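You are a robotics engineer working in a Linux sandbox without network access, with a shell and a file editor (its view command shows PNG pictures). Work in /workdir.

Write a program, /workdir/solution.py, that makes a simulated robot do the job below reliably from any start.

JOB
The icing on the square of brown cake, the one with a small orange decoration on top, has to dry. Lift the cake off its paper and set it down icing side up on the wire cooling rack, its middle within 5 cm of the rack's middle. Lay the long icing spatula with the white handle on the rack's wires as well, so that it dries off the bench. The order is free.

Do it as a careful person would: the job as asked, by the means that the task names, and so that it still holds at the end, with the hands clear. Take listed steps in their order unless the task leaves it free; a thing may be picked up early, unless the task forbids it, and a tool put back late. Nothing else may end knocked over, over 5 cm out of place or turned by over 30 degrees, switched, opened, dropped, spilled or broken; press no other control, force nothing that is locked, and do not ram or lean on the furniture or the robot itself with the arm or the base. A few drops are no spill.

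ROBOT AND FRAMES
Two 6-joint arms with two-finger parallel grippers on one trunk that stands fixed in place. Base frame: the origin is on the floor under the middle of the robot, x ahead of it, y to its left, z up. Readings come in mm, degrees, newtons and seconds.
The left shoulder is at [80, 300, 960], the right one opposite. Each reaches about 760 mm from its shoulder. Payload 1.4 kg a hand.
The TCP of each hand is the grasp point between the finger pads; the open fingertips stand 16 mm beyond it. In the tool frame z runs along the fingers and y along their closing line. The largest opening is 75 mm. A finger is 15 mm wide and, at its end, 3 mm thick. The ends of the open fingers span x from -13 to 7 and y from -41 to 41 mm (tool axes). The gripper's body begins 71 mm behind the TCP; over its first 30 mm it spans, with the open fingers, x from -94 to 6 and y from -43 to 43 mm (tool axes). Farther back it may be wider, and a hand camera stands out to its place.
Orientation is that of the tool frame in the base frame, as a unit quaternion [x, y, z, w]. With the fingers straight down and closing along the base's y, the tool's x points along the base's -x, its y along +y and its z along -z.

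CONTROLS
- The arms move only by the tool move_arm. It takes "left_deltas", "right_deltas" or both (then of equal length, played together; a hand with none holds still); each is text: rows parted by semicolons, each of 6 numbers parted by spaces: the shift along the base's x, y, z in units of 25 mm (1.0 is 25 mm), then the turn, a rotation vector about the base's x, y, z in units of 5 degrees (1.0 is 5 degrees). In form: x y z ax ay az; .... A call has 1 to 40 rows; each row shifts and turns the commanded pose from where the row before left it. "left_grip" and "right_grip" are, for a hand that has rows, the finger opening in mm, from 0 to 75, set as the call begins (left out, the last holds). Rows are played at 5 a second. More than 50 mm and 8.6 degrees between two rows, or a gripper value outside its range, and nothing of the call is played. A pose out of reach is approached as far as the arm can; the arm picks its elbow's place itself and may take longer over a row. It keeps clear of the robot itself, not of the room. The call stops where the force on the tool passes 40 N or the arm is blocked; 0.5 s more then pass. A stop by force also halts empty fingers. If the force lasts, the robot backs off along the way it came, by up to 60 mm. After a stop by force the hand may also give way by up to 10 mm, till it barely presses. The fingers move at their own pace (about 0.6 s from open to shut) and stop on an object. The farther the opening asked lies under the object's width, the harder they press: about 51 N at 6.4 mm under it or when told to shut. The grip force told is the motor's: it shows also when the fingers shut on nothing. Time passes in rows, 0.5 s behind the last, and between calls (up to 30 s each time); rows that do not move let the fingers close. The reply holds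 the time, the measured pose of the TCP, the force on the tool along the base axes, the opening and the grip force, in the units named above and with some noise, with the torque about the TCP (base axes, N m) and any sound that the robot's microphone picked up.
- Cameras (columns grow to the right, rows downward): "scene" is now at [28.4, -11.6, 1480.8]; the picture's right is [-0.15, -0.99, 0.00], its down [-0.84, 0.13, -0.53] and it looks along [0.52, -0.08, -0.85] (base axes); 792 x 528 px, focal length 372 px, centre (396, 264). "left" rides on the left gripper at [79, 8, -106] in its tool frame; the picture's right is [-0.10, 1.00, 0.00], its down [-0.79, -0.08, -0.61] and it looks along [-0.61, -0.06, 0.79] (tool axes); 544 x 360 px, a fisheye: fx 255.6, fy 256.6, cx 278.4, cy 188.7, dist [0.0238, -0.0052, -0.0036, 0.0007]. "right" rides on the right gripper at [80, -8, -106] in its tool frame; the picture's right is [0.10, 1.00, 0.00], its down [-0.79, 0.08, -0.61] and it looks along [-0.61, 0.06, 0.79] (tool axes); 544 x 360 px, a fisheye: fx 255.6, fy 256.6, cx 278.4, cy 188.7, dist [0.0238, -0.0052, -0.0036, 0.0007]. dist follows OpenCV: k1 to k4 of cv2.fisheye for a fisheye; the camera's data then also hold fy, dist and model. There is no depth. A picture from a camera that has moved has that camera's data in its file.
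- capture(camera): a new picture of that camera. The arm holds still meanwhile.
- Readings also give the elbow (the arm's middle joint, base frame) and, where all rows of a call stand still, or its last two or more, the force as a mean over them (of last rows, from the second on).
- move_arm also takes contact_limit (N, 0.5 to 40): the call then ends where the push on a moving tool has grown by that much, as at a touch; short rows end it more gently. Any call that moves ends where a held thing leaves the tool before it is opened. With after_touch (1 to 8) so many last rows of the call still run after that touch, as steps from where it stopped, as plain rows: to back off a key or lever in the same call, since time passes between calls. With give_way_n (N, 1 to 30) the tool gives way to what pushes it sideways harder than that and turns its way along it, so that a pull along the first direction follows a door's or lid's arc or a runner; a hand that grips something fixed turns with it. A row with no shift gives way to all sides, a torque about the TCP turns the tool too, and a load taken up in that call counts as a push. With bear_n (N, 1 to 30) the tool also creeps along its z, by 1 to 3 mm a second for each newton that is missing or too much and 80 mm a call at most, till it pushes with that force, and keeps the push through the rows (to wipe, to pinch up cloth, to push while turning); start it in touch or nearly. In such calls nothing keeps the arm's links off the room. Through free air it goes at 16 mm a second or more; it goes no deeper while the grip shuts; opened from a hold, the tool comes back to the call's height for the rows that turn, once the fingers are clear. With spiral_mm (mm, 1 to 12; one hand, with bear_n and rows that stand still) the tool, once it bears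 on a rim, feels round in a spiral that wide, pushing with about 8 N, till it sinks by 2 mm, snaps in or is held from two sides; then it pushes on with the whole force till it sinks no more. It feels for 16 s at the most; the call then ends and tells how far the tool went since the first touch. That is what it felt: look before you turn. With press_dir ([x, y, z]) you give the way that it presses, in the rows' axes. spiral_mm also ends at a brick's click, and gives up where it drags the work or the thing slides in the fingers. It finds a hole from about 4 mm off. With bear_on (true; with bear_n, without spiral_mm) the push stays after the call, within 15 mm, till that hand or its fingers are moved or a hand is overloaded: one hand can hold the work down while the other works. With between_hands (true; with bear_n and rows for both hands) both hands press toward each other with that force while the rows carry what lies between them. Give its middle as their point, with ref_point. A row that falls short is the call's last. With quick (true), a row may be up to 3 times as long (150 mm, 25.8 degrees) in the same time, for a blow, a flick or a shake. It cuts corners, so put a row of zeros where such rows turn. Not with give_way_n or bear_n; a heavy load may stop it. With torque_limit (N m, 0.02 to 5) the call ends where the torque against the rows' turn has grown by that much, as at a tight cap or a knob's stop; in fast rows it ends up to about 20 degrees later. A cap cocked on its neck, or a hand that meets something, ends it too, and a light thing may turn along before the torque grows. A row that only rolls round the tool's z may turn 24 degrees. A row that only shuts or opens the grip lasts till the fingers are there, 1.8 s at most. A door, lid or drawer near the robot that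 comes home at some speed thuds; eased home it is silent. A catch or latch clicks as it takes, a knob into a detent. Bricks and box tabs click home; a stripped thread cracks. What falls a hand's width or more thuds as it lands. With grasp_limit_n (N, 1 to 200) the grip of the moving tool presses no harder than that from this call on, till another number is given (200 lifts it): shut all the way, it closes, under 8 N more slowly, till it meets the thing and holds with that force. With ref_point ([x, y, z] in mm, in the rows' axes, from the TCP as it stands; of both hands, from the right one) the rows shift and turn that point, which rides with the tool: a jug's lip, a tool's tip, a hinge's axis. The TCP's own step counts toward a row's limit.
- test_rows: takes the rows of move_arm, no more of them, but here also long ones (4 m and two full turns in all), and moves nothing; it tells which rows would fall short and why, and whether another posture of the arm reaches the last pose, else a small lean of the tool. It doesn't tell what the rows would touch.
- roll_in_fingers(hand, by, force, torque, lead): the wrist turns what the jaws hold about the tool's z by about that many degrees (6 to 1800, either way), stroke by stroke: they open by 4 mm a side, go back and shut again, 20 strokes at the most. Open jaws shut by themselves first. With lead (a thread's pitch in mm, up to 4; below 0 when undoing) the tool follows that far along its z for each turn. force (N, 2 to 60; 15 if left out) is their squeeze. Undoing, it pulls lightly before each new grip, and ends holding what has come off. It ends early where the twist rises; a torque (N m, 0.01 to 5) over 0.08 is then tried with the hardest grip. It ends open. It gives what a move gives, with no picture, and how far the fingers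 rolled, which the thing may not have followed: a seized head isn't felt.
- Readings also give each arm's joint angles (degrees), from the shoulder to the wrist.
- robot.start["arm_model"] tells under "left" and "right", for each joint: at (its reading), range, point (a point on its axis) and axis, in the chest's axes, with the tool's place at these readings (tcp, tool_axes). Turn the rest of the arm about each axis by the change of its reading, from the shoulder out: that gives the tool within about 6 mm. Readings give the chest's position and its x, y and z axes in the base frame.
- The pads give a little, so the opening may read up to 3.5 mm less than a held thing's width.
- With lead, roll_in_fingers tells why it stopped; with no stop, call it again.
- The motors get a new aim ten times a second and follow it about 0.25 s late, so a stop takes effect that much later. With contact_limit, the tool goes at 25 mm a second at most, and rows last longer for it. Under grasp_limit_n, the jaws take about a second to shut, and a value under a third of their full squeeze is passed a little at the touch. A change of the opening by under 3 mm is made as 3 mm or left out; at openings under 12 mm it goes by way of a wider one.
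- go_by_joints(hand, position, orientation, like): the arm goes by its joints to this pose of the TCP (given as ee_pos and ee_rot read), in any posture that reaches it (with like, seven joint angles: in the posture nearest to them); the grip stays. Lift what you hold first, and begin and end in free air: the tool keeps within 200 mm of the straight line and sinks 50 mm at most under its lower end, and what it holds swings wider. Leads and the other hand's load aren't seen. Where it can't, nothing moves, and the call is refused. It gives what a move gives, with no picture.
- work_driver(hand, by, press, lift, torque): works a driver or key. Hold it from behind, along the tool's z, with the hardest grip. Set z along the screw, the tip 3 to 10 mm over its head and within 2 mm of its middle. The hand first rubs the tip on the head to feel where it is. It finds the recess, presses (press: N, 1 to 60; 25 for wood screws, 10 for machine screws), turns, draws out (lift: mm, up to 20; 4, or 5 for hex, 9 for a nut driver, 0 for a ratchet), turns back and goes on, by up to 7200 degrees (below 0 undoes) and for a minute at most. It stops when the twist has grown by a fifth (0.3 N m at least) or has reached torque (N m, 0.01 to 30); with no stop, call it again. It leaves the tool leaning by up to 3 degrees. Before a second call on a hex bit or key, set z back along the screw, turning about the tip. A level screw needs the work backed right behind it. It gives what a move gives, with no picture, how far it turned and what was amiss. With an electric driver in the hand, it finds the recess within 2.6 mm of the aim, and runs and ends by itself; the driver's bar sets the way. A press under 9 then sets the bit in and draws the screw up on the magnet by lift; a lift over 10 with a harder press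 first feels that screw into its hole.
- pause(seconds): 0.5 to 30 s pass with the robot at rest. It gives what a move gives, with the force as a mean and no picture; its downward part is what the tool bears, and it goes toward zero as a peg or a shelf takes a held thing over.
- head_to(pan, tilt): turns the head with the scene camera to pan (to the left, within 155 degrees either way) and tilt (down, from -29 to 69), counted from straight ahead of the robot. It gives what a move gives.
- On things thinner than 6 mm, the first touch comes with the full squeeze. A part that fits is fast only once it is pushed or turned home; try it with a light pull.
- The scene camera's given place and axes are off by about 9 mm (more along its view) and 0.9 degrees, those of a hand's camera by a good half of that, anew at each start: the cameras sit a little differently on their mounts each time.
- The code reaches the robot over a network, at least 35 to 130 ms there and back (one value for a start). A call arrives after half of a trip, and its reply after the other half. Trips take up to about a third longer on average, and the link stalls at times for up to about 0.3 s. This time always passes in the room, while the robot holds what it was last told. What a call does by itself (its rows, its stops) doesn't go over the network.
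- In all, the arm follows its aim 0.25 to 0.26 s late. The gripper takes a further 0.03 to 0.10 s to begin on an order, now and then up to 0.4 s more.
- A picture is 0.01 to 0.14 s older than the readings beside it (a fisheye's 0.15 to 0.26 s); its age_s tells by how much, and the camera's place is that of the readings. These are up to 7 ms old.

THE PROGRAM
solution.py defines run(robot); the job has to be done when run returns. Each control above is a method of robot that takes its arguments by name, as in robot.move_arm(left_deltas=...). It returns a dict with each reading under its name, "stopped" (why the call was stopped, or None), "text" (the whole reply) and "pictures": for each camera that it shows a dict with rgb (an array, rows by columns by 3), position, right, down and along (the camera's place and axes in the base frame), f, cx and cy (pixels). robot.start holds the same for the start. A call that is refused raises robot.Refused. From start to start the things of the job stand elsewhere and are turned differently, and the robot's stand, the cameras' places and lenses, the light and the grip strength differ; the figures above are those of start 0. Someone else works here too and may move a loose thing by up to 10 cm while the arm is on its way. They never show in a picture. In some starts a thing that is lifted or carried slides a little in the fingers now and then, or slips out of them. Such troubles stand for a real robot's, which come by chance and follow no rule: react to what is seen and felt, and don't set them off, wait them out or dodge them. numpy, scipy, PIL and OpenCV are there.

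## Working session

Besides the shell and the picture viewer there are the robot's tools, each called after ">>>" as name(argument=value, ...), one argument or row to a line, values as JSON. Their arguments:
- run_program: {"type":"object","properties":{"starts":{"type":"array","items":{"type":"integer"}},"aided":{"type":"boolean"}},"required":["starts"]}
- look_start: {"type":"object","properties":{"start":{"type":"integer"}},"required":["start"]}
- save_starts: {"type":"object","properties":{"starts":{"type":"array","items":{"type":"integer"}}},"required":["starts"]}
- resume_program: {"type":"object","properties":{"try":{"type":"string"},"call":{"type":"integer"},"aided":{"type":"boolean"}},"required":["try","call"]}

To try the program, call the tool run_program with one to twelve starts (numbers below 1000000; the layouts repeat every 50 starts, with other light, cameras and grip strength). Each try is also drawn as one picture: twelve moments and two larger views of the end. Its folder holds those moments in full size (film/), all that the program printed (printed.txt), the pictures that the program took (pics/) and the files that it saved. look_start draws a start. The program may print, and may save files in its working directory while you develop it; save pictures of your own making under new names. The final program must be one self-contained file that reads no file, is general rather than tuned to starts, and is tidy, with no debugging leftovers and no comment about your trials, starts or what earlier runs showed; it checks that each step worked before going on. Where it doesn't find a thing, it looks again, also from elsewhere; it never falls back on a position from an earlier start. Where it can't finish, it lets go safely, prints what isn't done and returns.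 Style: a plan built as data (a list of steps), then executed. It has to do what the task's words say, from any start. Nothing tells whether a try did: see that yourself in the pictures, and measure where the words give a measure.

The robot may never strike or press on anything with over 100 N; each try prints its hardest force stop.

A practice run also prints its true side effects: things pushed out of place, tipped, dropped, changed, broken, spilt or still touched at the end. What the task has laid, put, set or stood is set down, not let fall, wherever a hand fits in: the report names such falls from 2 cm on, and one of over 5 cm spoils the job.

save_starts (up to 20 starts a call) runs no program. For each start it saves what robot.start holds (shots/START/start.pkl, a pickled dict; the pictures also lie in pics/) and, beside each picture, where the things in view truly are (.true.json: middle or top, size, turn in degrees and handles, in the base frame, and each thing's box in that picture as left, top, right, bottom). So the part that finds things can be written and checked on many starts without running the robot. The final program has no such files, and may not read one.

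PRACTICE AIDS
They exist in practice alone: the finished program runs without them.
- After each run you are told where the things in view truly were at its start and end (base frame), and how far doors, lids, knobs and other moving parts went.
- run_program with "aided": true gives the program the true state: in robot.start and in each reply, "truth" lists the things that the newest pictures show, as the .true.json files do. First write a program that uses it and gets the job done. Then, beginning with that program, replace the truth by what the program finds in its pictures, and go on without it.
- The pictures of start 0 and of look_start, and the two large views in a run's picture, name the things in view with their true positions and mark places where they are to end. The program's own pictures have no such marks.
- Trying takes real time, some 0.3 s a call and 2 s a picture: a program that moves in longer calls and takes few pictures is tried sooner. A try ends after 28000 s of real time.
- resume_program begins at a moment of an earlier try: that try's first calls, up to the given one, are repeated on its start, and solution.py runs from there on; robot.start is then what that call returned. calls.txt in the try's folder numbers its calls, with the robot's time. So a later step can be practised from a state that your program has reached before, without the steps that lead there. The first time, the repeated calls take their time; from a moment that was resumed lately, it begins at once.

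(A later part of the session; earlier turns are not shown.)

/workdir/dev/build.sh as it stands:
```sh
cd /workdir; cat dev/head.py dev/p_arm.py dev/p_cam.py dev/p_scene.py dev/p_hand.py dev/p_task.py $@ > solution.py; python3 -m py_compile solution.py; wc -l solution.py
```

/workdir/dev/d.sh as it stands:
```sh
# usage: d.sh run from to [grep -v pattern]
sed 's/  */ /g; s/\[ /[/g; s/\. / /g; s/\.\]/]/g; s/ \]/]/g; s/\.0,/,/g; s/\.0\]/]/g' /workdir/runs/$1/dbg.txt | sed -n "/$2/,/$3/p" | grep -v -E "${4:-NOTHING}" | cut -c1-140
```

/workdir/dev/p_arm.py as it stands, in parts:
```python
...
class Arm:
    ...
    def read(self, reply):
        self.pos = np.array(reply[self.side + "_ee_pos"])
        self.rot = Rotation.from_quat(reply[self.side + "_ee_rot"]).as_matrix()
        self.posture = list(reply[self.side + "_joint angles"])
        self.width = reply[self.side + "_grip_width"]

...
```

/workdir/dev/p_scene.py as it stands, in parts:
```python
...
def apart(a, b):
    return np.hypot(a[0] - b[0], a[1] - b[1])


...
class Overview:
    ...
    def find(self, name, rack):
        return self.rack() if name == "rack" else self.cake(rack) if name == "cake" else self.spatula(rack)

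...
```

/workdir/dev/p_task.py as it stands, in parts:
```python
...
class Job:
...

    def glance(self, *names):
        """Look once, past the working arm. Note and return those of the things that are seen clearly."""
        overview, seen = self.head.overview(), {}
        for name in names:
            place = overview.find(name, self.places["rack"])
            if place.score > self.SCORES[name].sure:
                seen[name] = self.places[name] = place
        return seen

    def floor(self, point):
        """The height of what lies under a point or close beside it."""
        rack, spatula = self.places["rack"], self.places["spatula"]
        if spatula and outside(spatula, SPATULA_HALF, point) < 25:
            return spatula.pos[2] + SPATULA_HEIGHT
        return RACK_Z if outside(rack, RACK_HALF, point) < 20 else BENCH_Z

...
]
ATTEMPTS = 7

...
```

>>> run_program(
  starts=[50,55,56,58,67,74,75,76,77,78,79,80],
  aided=true,
)

```text
start 50: the program ran to its end; ended at 146 s after 83 calls; force stops 0; side effects: none; picture: runs/032_start50/film.png
truly, at the start (base frame, mm): pumpkin cake middle [773.0, 303.0, 925.0]; cooling rack top [545.0, -27.0, 918.0], turned 136.0 degrees; icing spatula middle [658.0, -335.0, 915.0], turned -10.0 degrees; cooling rack middle [545.0, -27.0, 909.0], turned 136.0 degrees; flour sack middle [455.0, 490.0, 553.0], turned -90.0 degrees; cinnamon roll middle [502.0, 689.0, 929.0]
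truly, at the end (base frame, mm): pumpkin cake middle [541.0, -32.0, 942.0]; cooling rack top [545.0, -27.0, 918.0], turned 136.0 degrees; icing spatula middle [482.0, -102.0, 933.0], turned -36.0 degrees; cinnamon roll middle [502.0, 689.0, 929.0]
done: the cake stands icing side up on the middle of the rack
done: the spatula lies on the rack's wires

start 55: the program ran to its end; ended at 141 s after 76 calls; force stops 0; side effects: none; picture: runs/032_start55/film.png
truly, at the start (base frame, mm): pumpkin cake middle [723.0, 353.0, 925.0]; cooling rack top [614.0, 43.0, 918.0], turned 0.0 degrees; icing spatula middle [576.0, -240.0, 915.0], turned 22.0 degrees; cooling rack middle [614.0, 43.0, 909.0], turned 0.0 degrees
truly, at the end (base frame, mm): pumpkin cake middle [620.0, 50.0, 942.0]; icing spatula middle [609.0, -43.0, 933.0], turned -1.0 degrees; cinnamon roll middle [452.0, 739.0, 929.0]
done: the cake stands icing side up on the middle of the rack
done: the spatula lies on the rack's wires

start 56: the program ran to its end; ended at 155 s after 81 calls; force stops 0; side effects: none; picture: runs/032_start56/film.png
truly, at the start (base frame, mm): pumpkin cake middle [773.0, 353.0, 925.0]; cooling rack top [666.0, -46.0, 918.0], turned 118.0 degrees; icing spatula middle [570.0, -346.0, 915.0], turned -1.0 degrees; flour sack middle [455.0, 540.0, 553.0], turned -90.0 degrees; cooling rack middle [666.0, -46.0, 909.0], turned 118.0 degrees
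truly, at the end (base frame, mm): pumpkin cake middle [672.0, -56.0, 942.0]; cooling rack top [666.0, -46.0, 918.0], turned 118.0 degrees; icing spatula middle [661.0, -168.0, 933.0], turned -43.0 degrees; cinnamon roll middle [502.0, 739.0, 929.0]
done: the cake stands icing side up on the middle of the rack
done: the spatula lies on the rack's wires

start 58: the program ran to its end; ended at 159 s after 81 calls; force stops 0; side effects: none; picture: runs/032_start58/film.png
truly, at the start (base frame, mm): pumpkin cake middle [773.0, 403.0, 925.0]; cooling rack top [621.0, 49.0, 918.0], turned 110.0 degrees; icing spatula middle [552.0, -288.0, 915.0], turned -20.0 degrees; cooling rack middle [621.0, 49.0, 909.0], turned 110.0 degrees
truly, at the end (base frame, mm): pumpkin cake middle [622.0, 35.0, 942.0]; icing spatula middle [712.0, -66.0, 933.0], turned -3.0 degrees; cinnamon roll middle [502.0, 789.0, 929.0]
done: the cake stands icing side up on the middle of the rack
done: the spatula lies on the rack's wires

start 67: the program ran to its end; ended at 149 s after 71 calls; force stops 0; side effects: none; picture: runs/032_start67/film.png
truly, at the start (base frame, mm): pumpkin cake middle [723.0, 353.0, 925.0]; cooling rack top [605.0, 2.0, 918.0], turned -68.0 degrees; icing spatula middle [586.0, -312.0, 915.0], turned 18.0 degrees; cinnamon roll middle [452.0, 739.0, 929.0]
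truly, at the end (base frame, mm): pumpkin cake middle [598.0, -8.0, 942.0]; icing spatula middle [656.0, -59.0, 933.0], turned 57.0 degrees; cinnamon roll middle [452.0, 739.0, 929.0]; icing crumb middle [636.0, 551.0, 901.0], turned -10.0 degrees
done: the cake stands icing side up on the middle of the rack
done: the spatula lies on the rack's wires

start 74: the program ran to its end; ended at 144 s after 72 calls; force stops 0; side effects: none; picture: runs/032_start74/film.png
truly, at the start (base frame, mm): pumpkin cake middle [773.0, 303.0, 925.0]; cooling rack top [562.0, -51.0, 918.0], turned -100.0 degrees; icing spatula middle [657.0, -295.0, 915.0], turned -2.0 degrees; cooling rack middle [562.0, -51.0, 909.0], turned -100.0 degrees; flour sack middle [455.0, 490.0, 553.0], turned -90.0 degrees; cinnamon roll middle [502.0, 689.0, 929.0]
truly, at the end (base frame, mm): pumpkin cake middle [571.0, -50.0, 942.0]; cooling rack top [562.0, -51.0, 918.0], turned -100.0 degrees; icing spatula middle [647.0, -75.0, 933.0], turned 64.0 degrees; cinnamon roll middle [502.0, 689.0, 929.0]
done: the cake stands icing side up on the middle of the rack
done: the spatula lies on the rack's wires

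start 75: the program ran to its end; ended at 151 s after 81 calls; force stops 0; side effects: none; picture: runs/032_start75/film.png
truly, at the start (base frame, mm): pumpkin cake middle [773.0, 253.0, 925.0]; cooling rack top [613.0, -83.0, 918.0], turned 133.0 degrees; icing spatula middle [657.0, -370.0, 915.0], turned -2.0 degrees; cooling rack middle [613.0, -83.0, 909.0], turned 133.0 degrees; flour sack middle [455.0, 440.0, 553.0], turned -90.0 degrees; cinnamon roll middle [502.0, 639.0, 929.0]
truly, at the end (base frame, mm): pumpkin cake middle [631.0, -81.0, 942.0]; cooling rack top [613.0, -83.0, 918.0], turned 133.0 degrees; icing spatula middle [565.0, -143.0, 933.0], turned -43.0 degrees; cinnamon roll middle [502.0, 639.0, 929.0]; cinnamon roll middle [505.0, 783.0, 929.0]
done: the cake stands icing side up on the middle of the rack
done: the spatula lies on the rack's wires

start 76: the program ran to its end; ended at 134 s after 78 calls; force stops 0; side effects: none; picture: runs/032_start76/film.png
truly, at the start (base frame, mm): pumpkin cake middle [723.0, 353.0, 925.0]; cooling rack top [542.0, 57.0, 918.0], turned -27.0 degrees; icing spatula middle [456.0, -288.0, 915.0], turned -23.0 degrees; cooling rack middle [542.0, 57.0, 909.0], turned -27.0 degrees; paper square middle [732.0, 371.0, 901.0], its own corners [[684.0, 458.0, 900.0], [640.0, 339.0, 900.0], [787.0, 278.0, 900.0], [790.0, 418.0, 905.0]], 100% lying open
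truly, at the end (base frame, mm): pumpkin cake middle [558.0, 59.0, 942.0]; icing spatula middle [515.0, -28.0, 933.0], turned -27.0 degrees; cinnamon roll middle [452.0, 739.0, 929.0]; icing crumb middle [636.0, 551.0, 901.0], turned -10.0 degrees
done: the cake stands icing side up on the middle of the rack
done: the spatula lies on the rack's wires

start 77: the program ran to its end; ended at 163 s after 81 calls; force stops 0; side effects: none; picture: runs/032_start77/film.png
truly, at the start (base frame, mm): pumpkin cake middle [773.0, 303.0, 925.0]; cooling rack top [619.0, -11.0, 918.0], turned 94.0 degrees; icing spatula middle [408.0, -333.0, 915.0], turned -100.0 degrees; flour sack middle [455.0, 490.0, 553.0], turned -90.0 degrees; cooling rack middle [619.0, -11.0, 909.0], turned 94.0 degrees; icing crumb middle [686.0, 501.0, 901.0], turned -10.0 degrees; cinnamon roll middle [502.0, 689.0, 929.0]
truly, at the end (base frame, mm): pumpkin cake middle [619.0, -13.0, 942.0]; cooling rack top [619.0, -11.0, 918.0], turned 94.0 degrees; icing spatula middle [531.0, -25.0, 933.0], turned -93.0 degrees; cinnamon roll middle [502.0, 689.0, 929.0]
done: the cake stands icing side up on the middle of the rack
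done: the spatula lies on the rack's wires

start 78: the program ran to its end; ended at 195 s after 111 calls; force stops 0; side effects: none; picture: runs/032_start78/film.png
truly, at the start (base frame, mm): pumpkin cake middle [773.0, 303.0, 925.0]; cooling rack top [610.0, -16.0, 918.0], turned 132.0 degrees; icing spatula middle [592.0, -348.0, 915.0], turned -14.0 degrees; flour sack middle [455.0, 490.0, 553.0], turned -90.0 degrees; cooling rack middle [610.0, -16.0, 909.0], turned 132.0 degrees; icing crumb middle [686.0, 501.0, 901.0], turned -10.0 degrees; cinnamon roll middle [502.0, 689.0, 929.0]
truly, at the end (base frame, mm): pumpkin cake middle [637.0, -28.0, 942.0]; cooling rack top [610.0, -16.0, 918.0], turned 132.0 degrees; icing spatula middle [567.0, -103.0, 933.0], turned -41.0 degrees; cinnamon roll middle [502.0, 689.0, 929.0]
lift: stopped in row 11 (right hand): the held thing left the tool; the commanded pose is now the measured one
done: the cake stands icing side up on the middle of the rack
done: the spatula lies on the rack's wires

start 79: the program ran to its end; ended at 154 s after 72 calls; force stops 0; side effects: none; picture: runs/032_start79/film.png
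truly, at the start (base frame, mm): pumpkin cake middle [723.0, 353.0, 925.0]; cooling rack top [650.0, 34.0, 918.0], turned -86.0 degrees; icing spatula middle [610.0, -274.0, 915.0], turned 25.0 degrees; cooling rack middle [650.0, 34.0, 909.0], turned -86.0 degrees; paper square middle [732.0, 371.0, 901.0], its own corners [[684.0, 458.0, 900.0], [640.0, 339.0, 900.0], [787.0, 278.0, 900.0], [790.0, 418.0, 905.0]], 100% lying open
truly, at the end (base frame, mm): pumpkin cake middle [653.0, 38.0, 942.0]; cooling rack top [650.0, 34.0, 918.0], turned -86.0 degrees; icing spatula middle [694.0, -37.0, 933.0], turned 38.0 degrees; cinnamon roll middle [452.0, 739.0, 929.0]
done: the cake stands icing side up on the middle of the rack
done: the spatula lies on the rack's wires

start 80: the program ran to its end; ended at 131 s after 69 calls; force stops 0; side effects: none; picture: runs/032_start80/film.png
truly, at the start (base frame, mm): pumpkin cake middle [723.0, 353.0, 925.0]; cooling rack top [561.0, 11.0, 918.0], turned -85.0 degrees; icing spatula middle [530.0, -268.0, 915.0], turned -11.0 degrees; cooling rack middle [561.0, 11.0, 909.0], turned -85.0 degrees
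truly, at the end (base frame, mm): pumpkin cake middle [565.0, 12.0, 942.0]; cooling rack top [561.0, 11.0, 918.0], turned -85.0 degrees; icing spatula middle [598.0, -111.0, 933.0], turned -31.0 degrees; cinnamon roll middle [452.0, 739.0, 929.0]
done: the cake stands icing side up on the middle of the rack
done: the spatula lies on the rack's wires
```

>>> run_program(
  starts=[81,82,83,84,106,108,114,115,127,134,165,177],
  aided=true,
)

```text
start 81: the program ran to its end; ended at 195 s after 111 calls; force stops 0; side effects: none; picture: runs/033_start81/film.png
truly, at the start (base frame, mm): pumpkin cake middle [773.0, 403.0, 925.0]; cooling rack top [667.0, 81.0, 918.0], turned -114.0 degrees; icing spatula middle [583.0, -228.0, 915.0], turned -8.0 degrees; cooling rack middle [667.0, 81.0, 909.0], turned -114.0 degrees
truly, at the end (base frame, mm): pumpkin cake middle [668.0, 83.0, 942.0]; icing spatula middle [687.0, -4.0, 933.0], turned 12.0 degrees; cinnamon roll middle [502.0, 789.0, 929.0]
lift: stopped in row 6 (right hand): the held thing left the tool; the commanded pose is now the measured one
done: the cake stands icing side up on the middle of the rack
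done: the spatula lies on the rack's wires

start 82: the program ran to its end; ended at 123 s after 69 calls; force stops 0; side effects: none; picture: runs/033_start82/film.png
truly, at the start (base frame, mm): pumpkin cake middle [723.0, 353.0, 925.0]; cooling rack top [502.0, 96.0, 918.0], turned 16.0 degrees; icing spatula middle [559.0, -263.0, 915.0], turned -26.0 degrees; cooling rack middle [502.0, 96.0, 909.0], turned 16.0 degrees
truly, at the end (base frame, mm): pumpkin cake middle [507.0, 99.0, 942.0]; icing spatula middle [535.0, 18.0, 933.0], turned 9.0 degrees; cinnamon roll middle [452.0, 739.0, 929.0]
done: the cake stands icing side up on the middle of the rack
done: the spatula lies on the rack's wires

start 83: the program ran to its end; ended at 155 s after 81 calls; force stops 0; side effects: none; picture: runs/033_start83/film.png
truly, at the start (base frame, mm): pumpkin cake middle [773.0, 303.0, 925.0]; cooling rack top [572.0, -88.0, 918.0], turned -2.0 degrees; icing spatula middle [632.0, -378.0, 915.0], turned -15.0 degrees; cooling rack middle [572.0, -88.0, 909.0], turned -2.0 degrees; flour sack middle [455.0, 490.0, 553.0], turned -90.0 degrees; cinnamon roll middle [502.0, 689.0, 929.0]
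truly, at the end (base frame, mm): pumpkin cake middle [567.0, -96.0, 942.0]; cooling rack top [572.0, -88.0, 918.0], turned -2.0 degrees; icing spatula middle [578.0, -175.0, 933.0], turned 0.0 degrees; cinnamon roll middle [502.0, 689.0, 929.0]
done: the cake stands icing side up on the middle of the rack
done: the spatula lies on the rack's wires

start 84: the program ran to its end; ended at 143 s after 69 calls; force stops 0; side effects: none; picture: runs/033_start84/film.png
truly, at the start (base frame, mm): pumpkin cake middle [773.0, 303.0, 925.0]; cooling rack top [666.0, -102.0, 918.0], turned -171.0 degrees; icing spatula middle [665.0, -316.0, 915.0], turned 3.0 degrees; flour sack middle [455.0, 490.0, 553.0], turned -90.0 degrees; cooling rack middle [666.0, -102.0, 909.0], turned -171.0 degrees; cinnamon roll middle [502.0, 689.0, 929.0]
truly, at the end (base frame, mm): pumpkin cake middle [672.0, -92.0, 943.0]; cooling rack top [666.0, -102.0, 918.0], turned -171.0 degrees; icing spatula middle [686.0, -184.0, 933.0], turned 4.0 degrees; cinnamon roll middle [502.0, 689.0, 929.0]
done: the cake stands icing side up on the middle of the rack
done: the spatula lies on the rack's wires

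start 106: the program ran to its end; ended at 174 s after 86 calls; force stops 0; side effects: none; picture: runs/033_start106/film.png
truly, at the start (base frame, mm): pumpkin cake middle [773.0, 353.0, 925.0]; cooling rack top [666.0, -46.0, 918.0], turned 118.0 degrees; icing spatula middle [570.0, -346.0, 915.0], turned -1.0 degrees; flour sack middle [455.0, 540.0, 553.0], turned -90.0 degrees; cooling rack middle [666.0, -46.0, 909.0], turned 118.0 degrees
truly, at the end (base frame, mm): pumpkin cake middle [672.0, -47.0, 942.0]; cooling rack top [666.0, -46.0, 918.0], turned 118.0 degrees; icing spatula middle [747.0, -148.0, 933.0], turned -7.0 degrees; cinnamon roll middle [502.0, 739.0, 929.0]
done: the cake stands icing side up on the middle of the rack
done: the spatula lies on the rack's wires

start 108: the program ran to its end; ended at 344 s after 184 calls; force stops 0; side effects: none; picture: runs/033_start108/film.png
truly, at the start (base frame, mm): pumpkin cake middle [773.0, 403.0, 925.0]; cooling rack top [621.0, 49.0, 918.0], turned 110.0 degrees; icing spatula middle [552.0, -288.0, 915.0], turned -20.0 degrees; cooling rack middle [621.0, 49.0, 909.0], turned 110.0 degrees
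truly, at the end (base frame, mm): pumpkin cake middle [616.0, 42.0, 942.0]; icing spatula middle [666.0, -21.0, 933.0], turned 54.0 degrees; cinnamon roll middle [502.0, 789.0, 929.0]
lift: stopped in row 7 (right hand): the held thing left the tool; the commanded pose is now the measured one
carry: stopped in row 7 (right hand): the held thing left the tool; the commanded pose is now the measured one
carry: stopped in row 17 (right hand): the held thing left the tool; the commanded pose is now the measured one
lift: stopped in row 11 (right hand): the held thing left the tool; the commanded pose is now the measured one
done: the cake stands icing side up on the middle of the rack
done: the spatula lies on the rack's wires

start 114: the program ran to its end; ended at 173 s after 87 calls; force stops 0; side effects: none; picture: runs/033_start114/film.png
truly, at the start (base frame, mm): pumpkin cake middle [773.0, 353.0, 925.0]; cooling rack top [687.0, 109.0, 918.0], turned 11.0 degrees; icing spatula middle [679.0, -295.0, 915.0], turned 17.0 degrees; cooling rack middle [687.0, 109.0, 909.0], turned 11.0 degrees; flour sack middle [455.0, 540.0, 553.0], turned -90.0 degrees
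truly, at the end (base frame, mm): pumpkin cake middle [686.0, 102.0, 942.0]; icing spatula middle [696.0, 3.0, 933.0], turned 9.0 degrees; cinnamon roll middle [502.0, 739.0, 929.0]
done: the cake stands icing side up on the middle of the rack
done: the spatula lies on the rack's wires

start 115: the program ran to its end; ended at 257 s after 120 calls; force stops 0; side effects: none; picture: runs/033_start115/film.png
truly, at the start (base frame, mm): pumpkin cake middle [773.0, 203.0, 925.0]; cooling rack top [663.0, -167.0, 918.0], turned 165.0 degrees; icing spatula middle [570.0, -402.0, 915.0], turned -3.0 degrees; cinnamon roll middle [502.0, 589.0, 929.0]; flour sack middle [455.0, 390.0, 553.0], turned -90.0 degrees; cooling rack middle [663.0, -167.0, 909.0], turned 165.0 degrees
truly, at the end (base frame, mm): pumpkin cake middle [665.0, -152.0, 942.0]; cooling rack top [663.0, -167.0, 918.0], turned 165.0 degrees; icing spatula middle [647.0, -251.0, 933.0], turned -14.0 degrees; cinnamon roll middle [502.0, 589.0, 929.0]; cinnamon roll middle [505.0, 733.0, 929.0]
done: the cake stands icing side up on the middle of the rack
done: the spatula lies on the rack's wires

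start 127: the program ran to its end; ended at 176 s after 83 calls; force stops 0; side effects: none; picture: runs/033_start127/film.png
truly, at the start (base frame, mm): pumpkin cake middle [773.0, 303.0, 925.0]; cooling rack top [619.0, -11.0, 918.0], turned 94.0 degrees; icing spatula middle [408.0, -333.0, 915.0], turned -100.0 degrees; flour sack middle [455.0, 490.0, 553.0], turned -90.0 degrees; cooling rack middle [619.0, -11.0, 909.0], turned 94.0 degrees; cinnamon roll middle [502.0, 689.0, 929.0]
truly, at the end (base frame, mm): pumpkin cake middle [642.0, -10.0, 942.0]; cooling rack top [619.0, -11.0, 918.0], turned 94.0 degrees; icing spatula middle [538.0, -26.0, 933.0], turned -93.0 degrees; cinnamon roll middle [502.0, 689.0, 929.0]
done: the cake stands icing side up on the middle of the rack
done: the spatula lies on the rack's wires

start 134: the program ran to its end; ended at 183 s after 95 calls; force stops 0; side effects: none; picture: runs/033_start134/film.png
truly, at the start (base frame, mm): pumpkin cake middle [773.0, 303.0, 925.0]; cooling rack top [666.0, -102.0, 918.0], turned -171.0 degrees; icing spatula middle [665.0, -316.0, 915.0], turned 3.0 degrees; flour sack middle [455.0, 490.0, 553.0], turned -90.0 degrees; cooling rack middle [666.0, -102.0, 909.0], turned -171.0 degrees; cinnamon roll middle [502.0, 689.0, 929.0]
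truly, at the end (base frame, mm): pumpkin cake middle [672.0, -97.0, 943.0]; cooling rack top [666.0, -102.0, 918.0], turned -171.0 degrees; icing spatula middle [687.0, -187.0, 933.0], turned 3.0 degrees; cinnamon roll middle [502.0, 689.0, 929.0]
lift: stopped in row 7 (right hand): the held thing left the tool; the commanded pose is now the measured one
done: the cake stands icing side up on the middle of the rack
done: the spatula lies on the rack's wires

start 165: the program ran to its end; ended at 257 s after 135 calls; force stops 0; side effects: none; picture: runs/033_start165/film.png
truly, at the start (base frame, mm): pumpkin cake middle [773.0, 203.0, 925.0]; cooling rack top [663.0, -167.0, 918.0], turned 165.0 degrees; icing spatula middle [570.0, -402.0, 915.0], turned -3.0 degrees; cinnamon roll middle [502.0, 589.0, 929.0]; flour sack middle [455.0, 390.0, 553.0], turned -90.0 degrees; cooling rack middle [663.0, -167.0, 909.0], turned 165.0 degrees
truly, at the end (base frame, mm): pumpkin cake middle [665.0, -154.0, 942.0]; cooling rack top [663.0, -167.0, 918.0], turned 165.0 degrees; icing spatula middle [645.0, -251.0, 933.0], turned -15.0 degrees; cinnamon roll middle [502.0, 589.0, 929.0]; cinnamon roll middle [505.0, 733.0, 929.0]
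done: the cake stands icing side up on the middle of the rack
done: the spatula lies on the rack's wires

start 177: the program ran to its end; ended at 168 s after 84 calls; force stops 0; side effects: none; picture: runs/033_start177/film.png
truly, at the start (base frame, mm): pumpkin cake middle [773.0, 303.0, 925.0]; cooling rack top [619.0, -11.0, 918.0], turned 94.0 degrees; icing spatula middle [408.0, -333.0, 915.0], turned -100.0 degrees; flour sack middle [455.0, 490.0, 553.0], turned -90.0 degrees; cooling rack middle [619.0, -11.0, 909.0], turned 94.0 degrees; cinnamon roll middle [502.0, 689.0, 929.0]
truly, at the end (base frame, mm): pumpkin cake middle [617.0, -2.0, 942.0]; cooling rack top [619.0, -11.0, 918.0], turned 94.0 degrees; icing spatula middle [529.0, -8.0, 933.0], turned -93.0 degrees; cinnamon roll middle [502.0, 689.0, 929.0]
done: the cake stands icing side up on the middle of the rack
done: the spatula lies on the rack's wires
```

```bash
cd /workdir; sh dev/d.sh 032_start78 ^SURVEY ^LET_GO ' mv | spat |look' | head -34 | sed "s/'tula': [^]]*], //" | cut -c1-120; echo; sh dev/d.sh 033_start127 ^SURVEY ^LET_GO ' mv | spat |look' | head -14 | sed "s/'tula': [^]]*], //" | cut -c1-120; grep -m3 look runs/032_start78/dbg.txt | tr -s ' '
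```

```text
SURVEY call 0 
 rack [626 -26.5 918] 132 s0.79
 cake [791.5 301.5 900] 11 s0.88
CHOOSE_HAND call 8 {'cake': [773, 303, 925], 'rack': [610, -16, 909]}
 way left Grip(at=array([0 , 0 , 29.7]), yaw=0, pitch=58, back=14) ['[626 -26.5 918] -30 s1.00']
MEASURE call 8 
 cake [792.5 301.5 900] 9 s0.68
 rack [626 -26.5 918] 132 s0.79
 cake [747.5 520 900] 7 s0.54
CHOOSE_WAY call 17 {'cake': [773, 303, 925], 'rack': [610, -16, 909]}
 way left Grip(at=array([0., 0., 25]), yaw=0, pitch=56, back=10) ['[626 -26.5 918] -30 s1.00']
DRAW_NEAR call 17 
 grip (57,) 60.0
 grip (75,) 75.1
TAKE call 40 {'cake': [759, 304, 925], 'rack': [610, -16, 909]}
 grip (40,) 58.0
LIFT call 42 {'cake': [760, 302, 925], 'rack': [610, -16, 909]}
CARRY call 43 {'cake': [749, 302, 969], 'rack': [610, -16, 909]}
CHECK_RACK call 45 {'cake': [633, -24, 969], 'rack': [610, -16, 909]}
 rack [624.5 -28 918] 132 s0.61
SET_DOWN call 46 {'cake': [633, -24, 969], 'rack': [610, -16, 909]}
LET_GO call 49 {'cake': [637, -28, 943], 'rack': [610, -16, 909]}
SURVEY call 53 {'cake': [637, -28, 942], 'rack': [610, -16, 909]}
 rack [626 -26.5 918] 132 s0.74
 cake [649.6 -33.4 918] 151 s0.96
CHOOSE_HAND call 57 {'cake': [637, -28, 942], 'rack': [610, -16, 909]}
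 way right Grip(at=array([-54 , 0 , 22.5]), yaw=0, pitch=35, back=0.0) ['[553.7 -106.8 918] 318 s1.00', '[573.8 -84.5 91
MEASURE call 57 
 learn [599 -362.5 900] [589.8 -345.4 900] [-2.4 1.4 2.2 0.3 0.5 -0.1]
 rack [615.5 -12 918] 132 s0.79
 cake [641.8 -23.2 918] 151 s0.95
CHOOSE_WAY call 66 {'cake': [637, -28, 942], 'rack': [610, -16, 909]}
 way right Grip(at=array([-54 , 0 , 22.5]), yaw=0, pitch=35, back=0.0) ['[543.2 -92.3 918] 318 s1.00', '[563.3 -70 918] 
REACH_ROUND call 66 

SURVEY call 0 
 rack [638 -7 918] 94 s0.74
 cake [806 320 900] 11 s0.93
CHOOSE_HAND call 8 {'cake': [773, 303, 925], 'rack': [619, -11, 909]}
 way left Grip(at=array([0 , 0 , 34.3]), yaw=0, pitch=60, back=18) ['[638 -7 918] -28 s1.00']
MEASURE call 8 
 cake [807.5 320 900] 9 s0.78
 rack [638 -7 918] 94 s0.74
 cake [688.4 -1.5 918] -2 s0.51
CHOOSE_WAY call 17 {'cake': [773, 303, 925], 'rack': [619, -11, 909]}
 way left Grip(at=array([0., 0., 25]), yaw=0, pitch=56, back=10) ['[638 -7 918] -28 s1.00']
DRAW_NEAR call 17 
 grip (57,) 60.1
 grip (75,) 75.0
 look 11 1.00 [772. 302.4 902.3 -0. -0. 10.9 -0.7 2.2 1.3] rel [-252.8 -5.1 79.6] [773.0, 303.0, 925.0]
 look 14 1.00 [770.7 307.3 905.3 -0.1 -0.1 11.6 -1.5 2. 1. ] rel [-164.2 -4. 87.8] [773.0, 303.0, 925.0]
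 look 16 1.00 [770.1 305.3 905.9 -0.1 -0.1 11.3 -1.3 2.4 1.4] rel [-99.4 -0.1 66.2] [773.0, 303.0, 925.0]
```

```bash
cd /workdir; python3 - <<'E'
p='dev/p_task.py'; s=open(p).read()
old=s[s.index("    def glance(self"):s.index("    def floor(self")]
s=s.replace(old,'''    def glance(self, *names):
        """Look once, past the working arm. Return the things that are seen clearly, or dimly where they were."""
        overview, seen = self.head.overview(), {}
        for name in names:
            place, before = overview.find(name, self.places["rack"]), self.places[name]
            if place.score > self.SCORES[name].sure:
                seen[name] = self.places[name] = place
            elif before and apart(place.pos, before.pos) < 5:
                seen[name] = before
        return seen

''').replace("ATTEMPTS = 7","ATTEMPTS = 10")
open(p,'w').write(s)
E
sh dev/build.sh dev/x_dbg.py; cat dev/t19.py
```

```text
1176 solution.py
exec(open('dev/lib.py').read())
class R: pass
np.set_printoptions(precision=0)
for s,d,T in shots():
    if any(k not in T for k in('cooling rack','pumpkin cake','icing spatula')): continue
    if s not in (6,8,12,14,15,16,22,24,27,28,30,31,34): continue
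    r=R(); r.start=d; j=Job(r)
    P=lambda k,z,y=None: Place(at_height(T[k]['centre'],z),T[k].get('yaw',y))
    j.places=dict(rack=P('cooling rack',918),cake=P('pumpkin cake',900,10.5),spatula=P('icing spatula',900))
    t=time.time(); c=CakeTransfer(j); c.choose_hand(); c.choose_way()
    o=f"{s} {c.hand.side[0]} p{c.grip.pitch} h{c.grip.at[2]:.0f} draw {c.sighting.shortfall(c.grip)} miss {apart(c.route[0].pos,j.places['rack'].pos):.0f}"
    j.places['cake']=c.route[0]
    if not j.cake_is_placed():
        c=CakeTransfer(j); c.choose_hand(); c.choose_way(); j.places['cake']=c.route[0]; o+=f" then {c.hand.side[0]} p{c.grip.pitch} draw {c.sighting.shortfall(c.grip)}"
    o+=f' {time.time()-t:.1f}s'; t=time.time()
    try:
        c=SpatulaTransfer(j); c.choose_hand(); c.choose_way()
        print(o,'|',c.hand.side[0],c.grip.at[0],c.grip[1:3],c.route[-1].roll,len(c.route),f"{j.places['spatula'].yaw:.0f}->{wrap(c.route[-1].yaw):.0f}",c.route[-1].pos[:2],c.route[-2].pos-c.route[-1].pos,spatula_margins(c.route[-1],j.places['rack'],j.places['cake']),f'{time.time()-t:.1f}s')
    except Failed as e: print(o,e)
```

>>> run_program(
  starts=[78,100,101,102,103,104,105,107,109,110,111,112],
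  aided=true,
)

```text
start 78: the program ran to its end; ended at 178 s after 95 calls; force stops 0; side effects: none; picture: runs/034_start78/film.png
truly, at the start (base frame, mm): pumpkin cake middle [773.0, 303.0, 925.0]; cooling rack top [610.0, -16.0, 918.0], turned 132.0 degrees; icing spatula middle [592.0, -348.0, 915.0], turned -14.0 degrees; flour sack middle [455.0, 490.0, 553.0], turned -90.0 degrees; cooling rack middle [610.0, -16.0, 909.0], turned 132.0 degrees; icing crumb middle [686.0, 501.0, 901.0], turned -10.0 degrees; cinnamon roll middle [502.0, 689.0, 929.0]
truly, at the end (base frame, mm): pumpkin cake middle [621.0, -17.0, 942.0]; cooling rack top [610.0, -16.0, 918.0], turned 132.0 degrees; icing spatula middle [557.0, -94.0, 933.0], turned -41.0 degrees; cinnamon roll middle [502.0, 689.0, 929.0]
done: the cake stands icing side up on the middle of the rack
done: the spatula lies on the rack's wires

start 100: the program ran to its end; ended at 140 s after 81 calls; force stops 0; side effects: none; picture: runs/034_start100/film.png
truly, at the start (base frame, mm): pumpkin cake middle [773.0, 303.0, 925.0]; cooling rack top [545.0, -27.0, 918.0], turned 136.0 degrees; icing spatula middle [658.0, -335.0, 915.0], turned -10.0 degrees; cooling rack middle [545.0, -27.0, 909.0], turned 136.0 degrees; flour sack middle [455.0, 490.0, 553.0], turned -90.0 degrees; cinnamon roll middle [502.0, 689.0, 929.0]
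truly, at the end (base frame, mm): pumpkin cake middle [540.0, -33.0, 942.0]; cooling rack top [545.0, -27.0, 918.0], turned 136.0 degrees; icing spatula middle [484.0, -94.0, 933.0], turned -35.0 degrees; cinnamon roll middle [502.0, 689.0, 929.0]
done: the cake stands icing side up on the middle of the rack
done: the spatula lies on the rack's wires

start 101: the program ran to its end; ended at 167 s after 83 calls; force stops 0; side effects: none; picture: runs/034_start101/film.png
truly, at the start (base frame, mm): pumpkin cake middle [773.0, 303.0, 925.0]; cooling rack top [605.0, -112.0, 918.0], turned -168.0 degrees; icing spatula middle [657.0, -327.0, 915.0], turned -2.0 degrees; cooling rack middle [605.0, -112.0, 909.0], turned -168.0 degrees; flour sack middle [455.0, 490.0, 553.0], turned -90.0 degrees; cinnamon roll middle [502.0, 689.0, 929.0]
truly, at the end (base frame, mm): pumpkin cake middle [605.0, -113.0, 942.0]; cooling rack top [605.0, -112.0, 918.0], turned -168.0 degrees; icing spatula middle [632.0, -199.0, 933.0], turned 5.0 degrees; cinnamon roll middle [502.0, 689.0, 929.0]
done: the cake stands icing side up on the middle of the rack
done: the spatula lies on the rack's wires

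start 102: the program ran to its end; ended at 157 s after 84 calls; force stops 0; side effects: none; picture: runs/034_start102/film.png
truly, at the start (base frame, mm): pumpkin cake middle [773.0, 353.0, 925.0]; cooling rack top [608.0, 91.0, 918.0], turned -171.0 degrees; icing spatula middle [511.0, -319.0, 915.0], turned -39.0 degrees; cooling rack middle [608.0, 91.0, 909.0], turned -171.0 degrees; flour sack middle [455.0, 540.0, 553.0], turned -90.0 degrees
truly, at the end (base frame, mm): pumpkin cake middle [607.0, 84.0, 942.0]; icing spatula middle [632.0, -3.0, 933.0], turned 5.0 degrees; cinnamon roll middle [502.0, 739.0, 929.0]
done: the cake stands icing side up on the middle of the rack
done: the spatula lies on the rack's wires

start 103: the program ran to its end; ended at 132 s after 71 calls; force stops 0; side effects: none; picture: runs/034_start103/film.png
truly, at the start (base frame, mm): pumpkin cake middle [773.0, 303.0, 925.0]; cooling rack top [566.0, 18.0, 918.0], turned 178.0 degrees; icing spatula middle [588.0, -313.0, 915.0], turned -31.0 degrees; cooling rack middle [566.0, 18.0, 909.0], turned 178.0 degrees; flour sack middle [455.0, 490.0, 553.0], turned -90.0 degrees; cinnamon roll middle [502.0, 689.0, 929.0]
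truly, at the end (base frame, mm): pumpkin cake middle [575.0, 21.0, 942.0]; icing spatula middle [561.0, -62.0, 933.0], turned -9.0 degrees; cinnamon roll middle [502.0, 689.0, 929.0]
done: the cake stands icing side up on the middle of the rack
done: the spatula lies on the rack's wires

start 104: the program ran to its end; ended at 135 s after 73 calls; force stops 0; side effects: none; picture: runs/034_start104/film.png
truly, at the start (base frame, mm): pumpkin cake middle [773.0, 303.0, 925.0]; cooling rack top [576.0, 32.0, 918.0], turned -171.0 degrees; icing spatula middle [602.0, -289.0, 915.0], turned -42.0 degrees; cooling rack middle [576.0, 32.0, 909.0], turned -171.0 degrees; flour sack middle [455.0, 490.0, 553.0], turned -90.0 degrees; cinnamon roll middle [502.0, 689.0, 929.0]
truly, at the end (base frame, mm): pumpkin cake middle [590.0, 32.0, 942.0]; icing spatula middle [596.0, -53.0, 933.0], turned 3.0 degrees; cinnamon roll middle [502.0, 689.0, 929.0]
done: the cake stands icing side up on the middle of the rack
done: the spatula lies on the rack's wires

start 105: the program ran to its end; ended at 137 s after 69 calls; force stops 0; side effects: none; picture: runs/034_start105/film.png
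truly, at the start (base frame, mm): pumpkin cake middle [723.0, 353.0, 925.0]; cooling rack top [614.0, 43.0, 918.0], turned 0.0 degrees; icing spatula middle [576.0, -240.0, 915.0], turned 22.0 degrees; cooling rack middle [614.0, 43.0, 909.0], turned 0.0 degrees
truly, at the end (base frame, mm): pumpkin cake middle [616.0, 36.0, 942.0]; icing spatula middle [619.0, -42.0, 933.0], turned -7.0 degrees; cinnamon roll middle [452.0, 739.0, 929.0]
done: the cake stands icing side up on the middle of the rack
done: the spatula lies on the rack's wires

start 107: the program ran to its end; ended at 160 s after 77 calls; force stops 0; side effects: none; picture: runs/034_start107/film.png
truly, at the start (base frame, mm): pumpkin cake middle [723.0, 353.0, 925.0]; cooling rack top [621.0, 52.0, 918.0], turned 19.0 degrees; icing spatula middle [675.0, -257.0, 915.0], turned -38.0 degrees; cooling rack middle [621.0, 52.0, 909.0], turned 19.0 degrees; paper square middle [732.0, 371.0, 901.0], its own corners [[684.0, 458.0, 900.0], [640.0, 339.0, 900.0], [787.0, 278.0, 900.0], [790.0, 418.0, 905.0]], 100% lying open
truly, at the end (base frame, mm): pumpkin cake middle [634.0, 58.0, 942.0]; icing spatula middle [661.0, -23.0, 933.0], turned 13.0 degrees; cinnamon roll middle [452.0, 739.0, 929.0]; icing crumb middle [636.0, 551.0, 901.0], turned -10.0 degrees
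done: the cake stands icing side up on the middle of the rack
done: the spatula lies on the rack's wires

start 109: the program ran to its end; ended at 170 s after 92 calls; force stops 0; side effects: none; picture: runs/034_start109/film.png
truly, at the start (base frame, mm): pumpkin cake middle [773.0, 303.0, 925.0]; cooling rack top [580.0, 30.0, 918.0], turned 0.0 degrees; icing spatula middle [675.0, -153.0, 915.0], turned 6.0 degrees; cooling rack middle [580.0, 30.0, 909.0], turned 0.0 degrees; flour sack middle [455.0, 490.0, 553.0], turned -90.0 degrees; cinnamon roll middle [502.0, 689.0, 929.0]
truly, at the end (base frame, mm): pumpkin cake middle [586.0, 32.0, 942.0]; icing spatula middle [596.0, -50.0, 933.0], turned 1.0 degrees; cinnamon roll middle [502.0, 689.0, 929.0]
done: the cake stands icing side up on the middle of the rack
done: the spatula lies on the rack's wires

start 110: the program ran to its end; ended at 160 s after 80 calls; force stops 0; side effects: none; picture: runs/034_start110/film.png
truly, at the start (base frame, mm): pumpkin cake middle [773.0, 303.0, 925.0]; cooling rack top [650.0, -12.0, 918.0], turned 15.0 degrees; icing spatula middle [523.0, -325.0, 915.0], turned 2.0 degrees; flour sack middle [455.0, 490.0, 553.0], turned -90.0 degrees; cooling rack middle [650.0, -12.0, 909.0], turned 15.0 degrees; icing crumb middle [686.0, 501.0, 901.0], turned -10.0 degrees; cinnamon roll middle [502.0, 689.0, 929.0]
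truly, at the end (base frame, mm): pumpkin cake middle [661.0, -22.0, 942.0]; cooling rack top [650.0, -12.0, 918.0], turned 16.0 degrees; icing spatula middle [680.0, -115.0, 933.0], turned 15.0 degrees; cinnamon roll middle [502.0, 689.0, 929.0]
done: the cake stands icing side up on the middle of the rack
done: the spatula lies on the rack's wires

start 111: the program ran to its end; ended at 176 s after 83 calls; force stops 0; side effects: none; picture: runs/034_start111/film.png
truly, at the start (base frame, mm): pumpkin cake middle [773.0, 353.0, 925.0]; cooling rack top [580.0, -25.0, 918.0], turned -168.0 degrees; icing spatula middle [679.0, -306.0, 915.0], turned -31.0 degrees; cooling rack middle [580.0, -25.0, 909.0], turned -168.0 degrees; flour sack middle [455.0, 540.0, 553.0], turned -90.0 degrees
truly, at the end (base frame, mm): pumpkin cake middle [571.0, -26.0, 942.0]; cooling rack top [580.0, -25.0, 918.0], turned -168.0 degrees; icing spatula middle [597.0, -112.0, 933.0], turned 12.0 degrees; cinnamon roll middle [502.0, 739.0, 929.0]
done: the cake stands icing side up on the middle of the rack
done: the spatula lies on the rack's wires

start 112: the program ran to its end; ended at 140 s after 72 calls; force stops 0; side effects: none; picture: runs/034_start112/film.png
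truly, at the start (base frame, mm): pumpkin cake middle [773.0, 303.0, 925.0]; cooling rack top [601.0, -95.0, 918.0], turned 119.0 degrees; icing spatula middle [703.0, -386.0, 915.0], turned 3.0 degrees; cooling rack middle [601.0, -95.0, 909.0], turned 119.0 degrees; flour sack middle [455.0, 490.0, 553.0], turned -90.0 degrees; cinnamon roll middle [502.0, 689.0, 929.0]
truly, at the end (base frame, mm): pumpkin cake middle [616.0, -97.0, 942.0]; cooling rack top [601.0, -95.0, 918.0], turned 119.0 degrees; icing spatula middle [537.0, -144.0, 933.0], turned -54.0 degrees; cinnamon roll middle [502.0, 689.0, 929.0]
done: the cake stands icing side up on the middle of the rack
done: the spatula lies on the rack's wires
```

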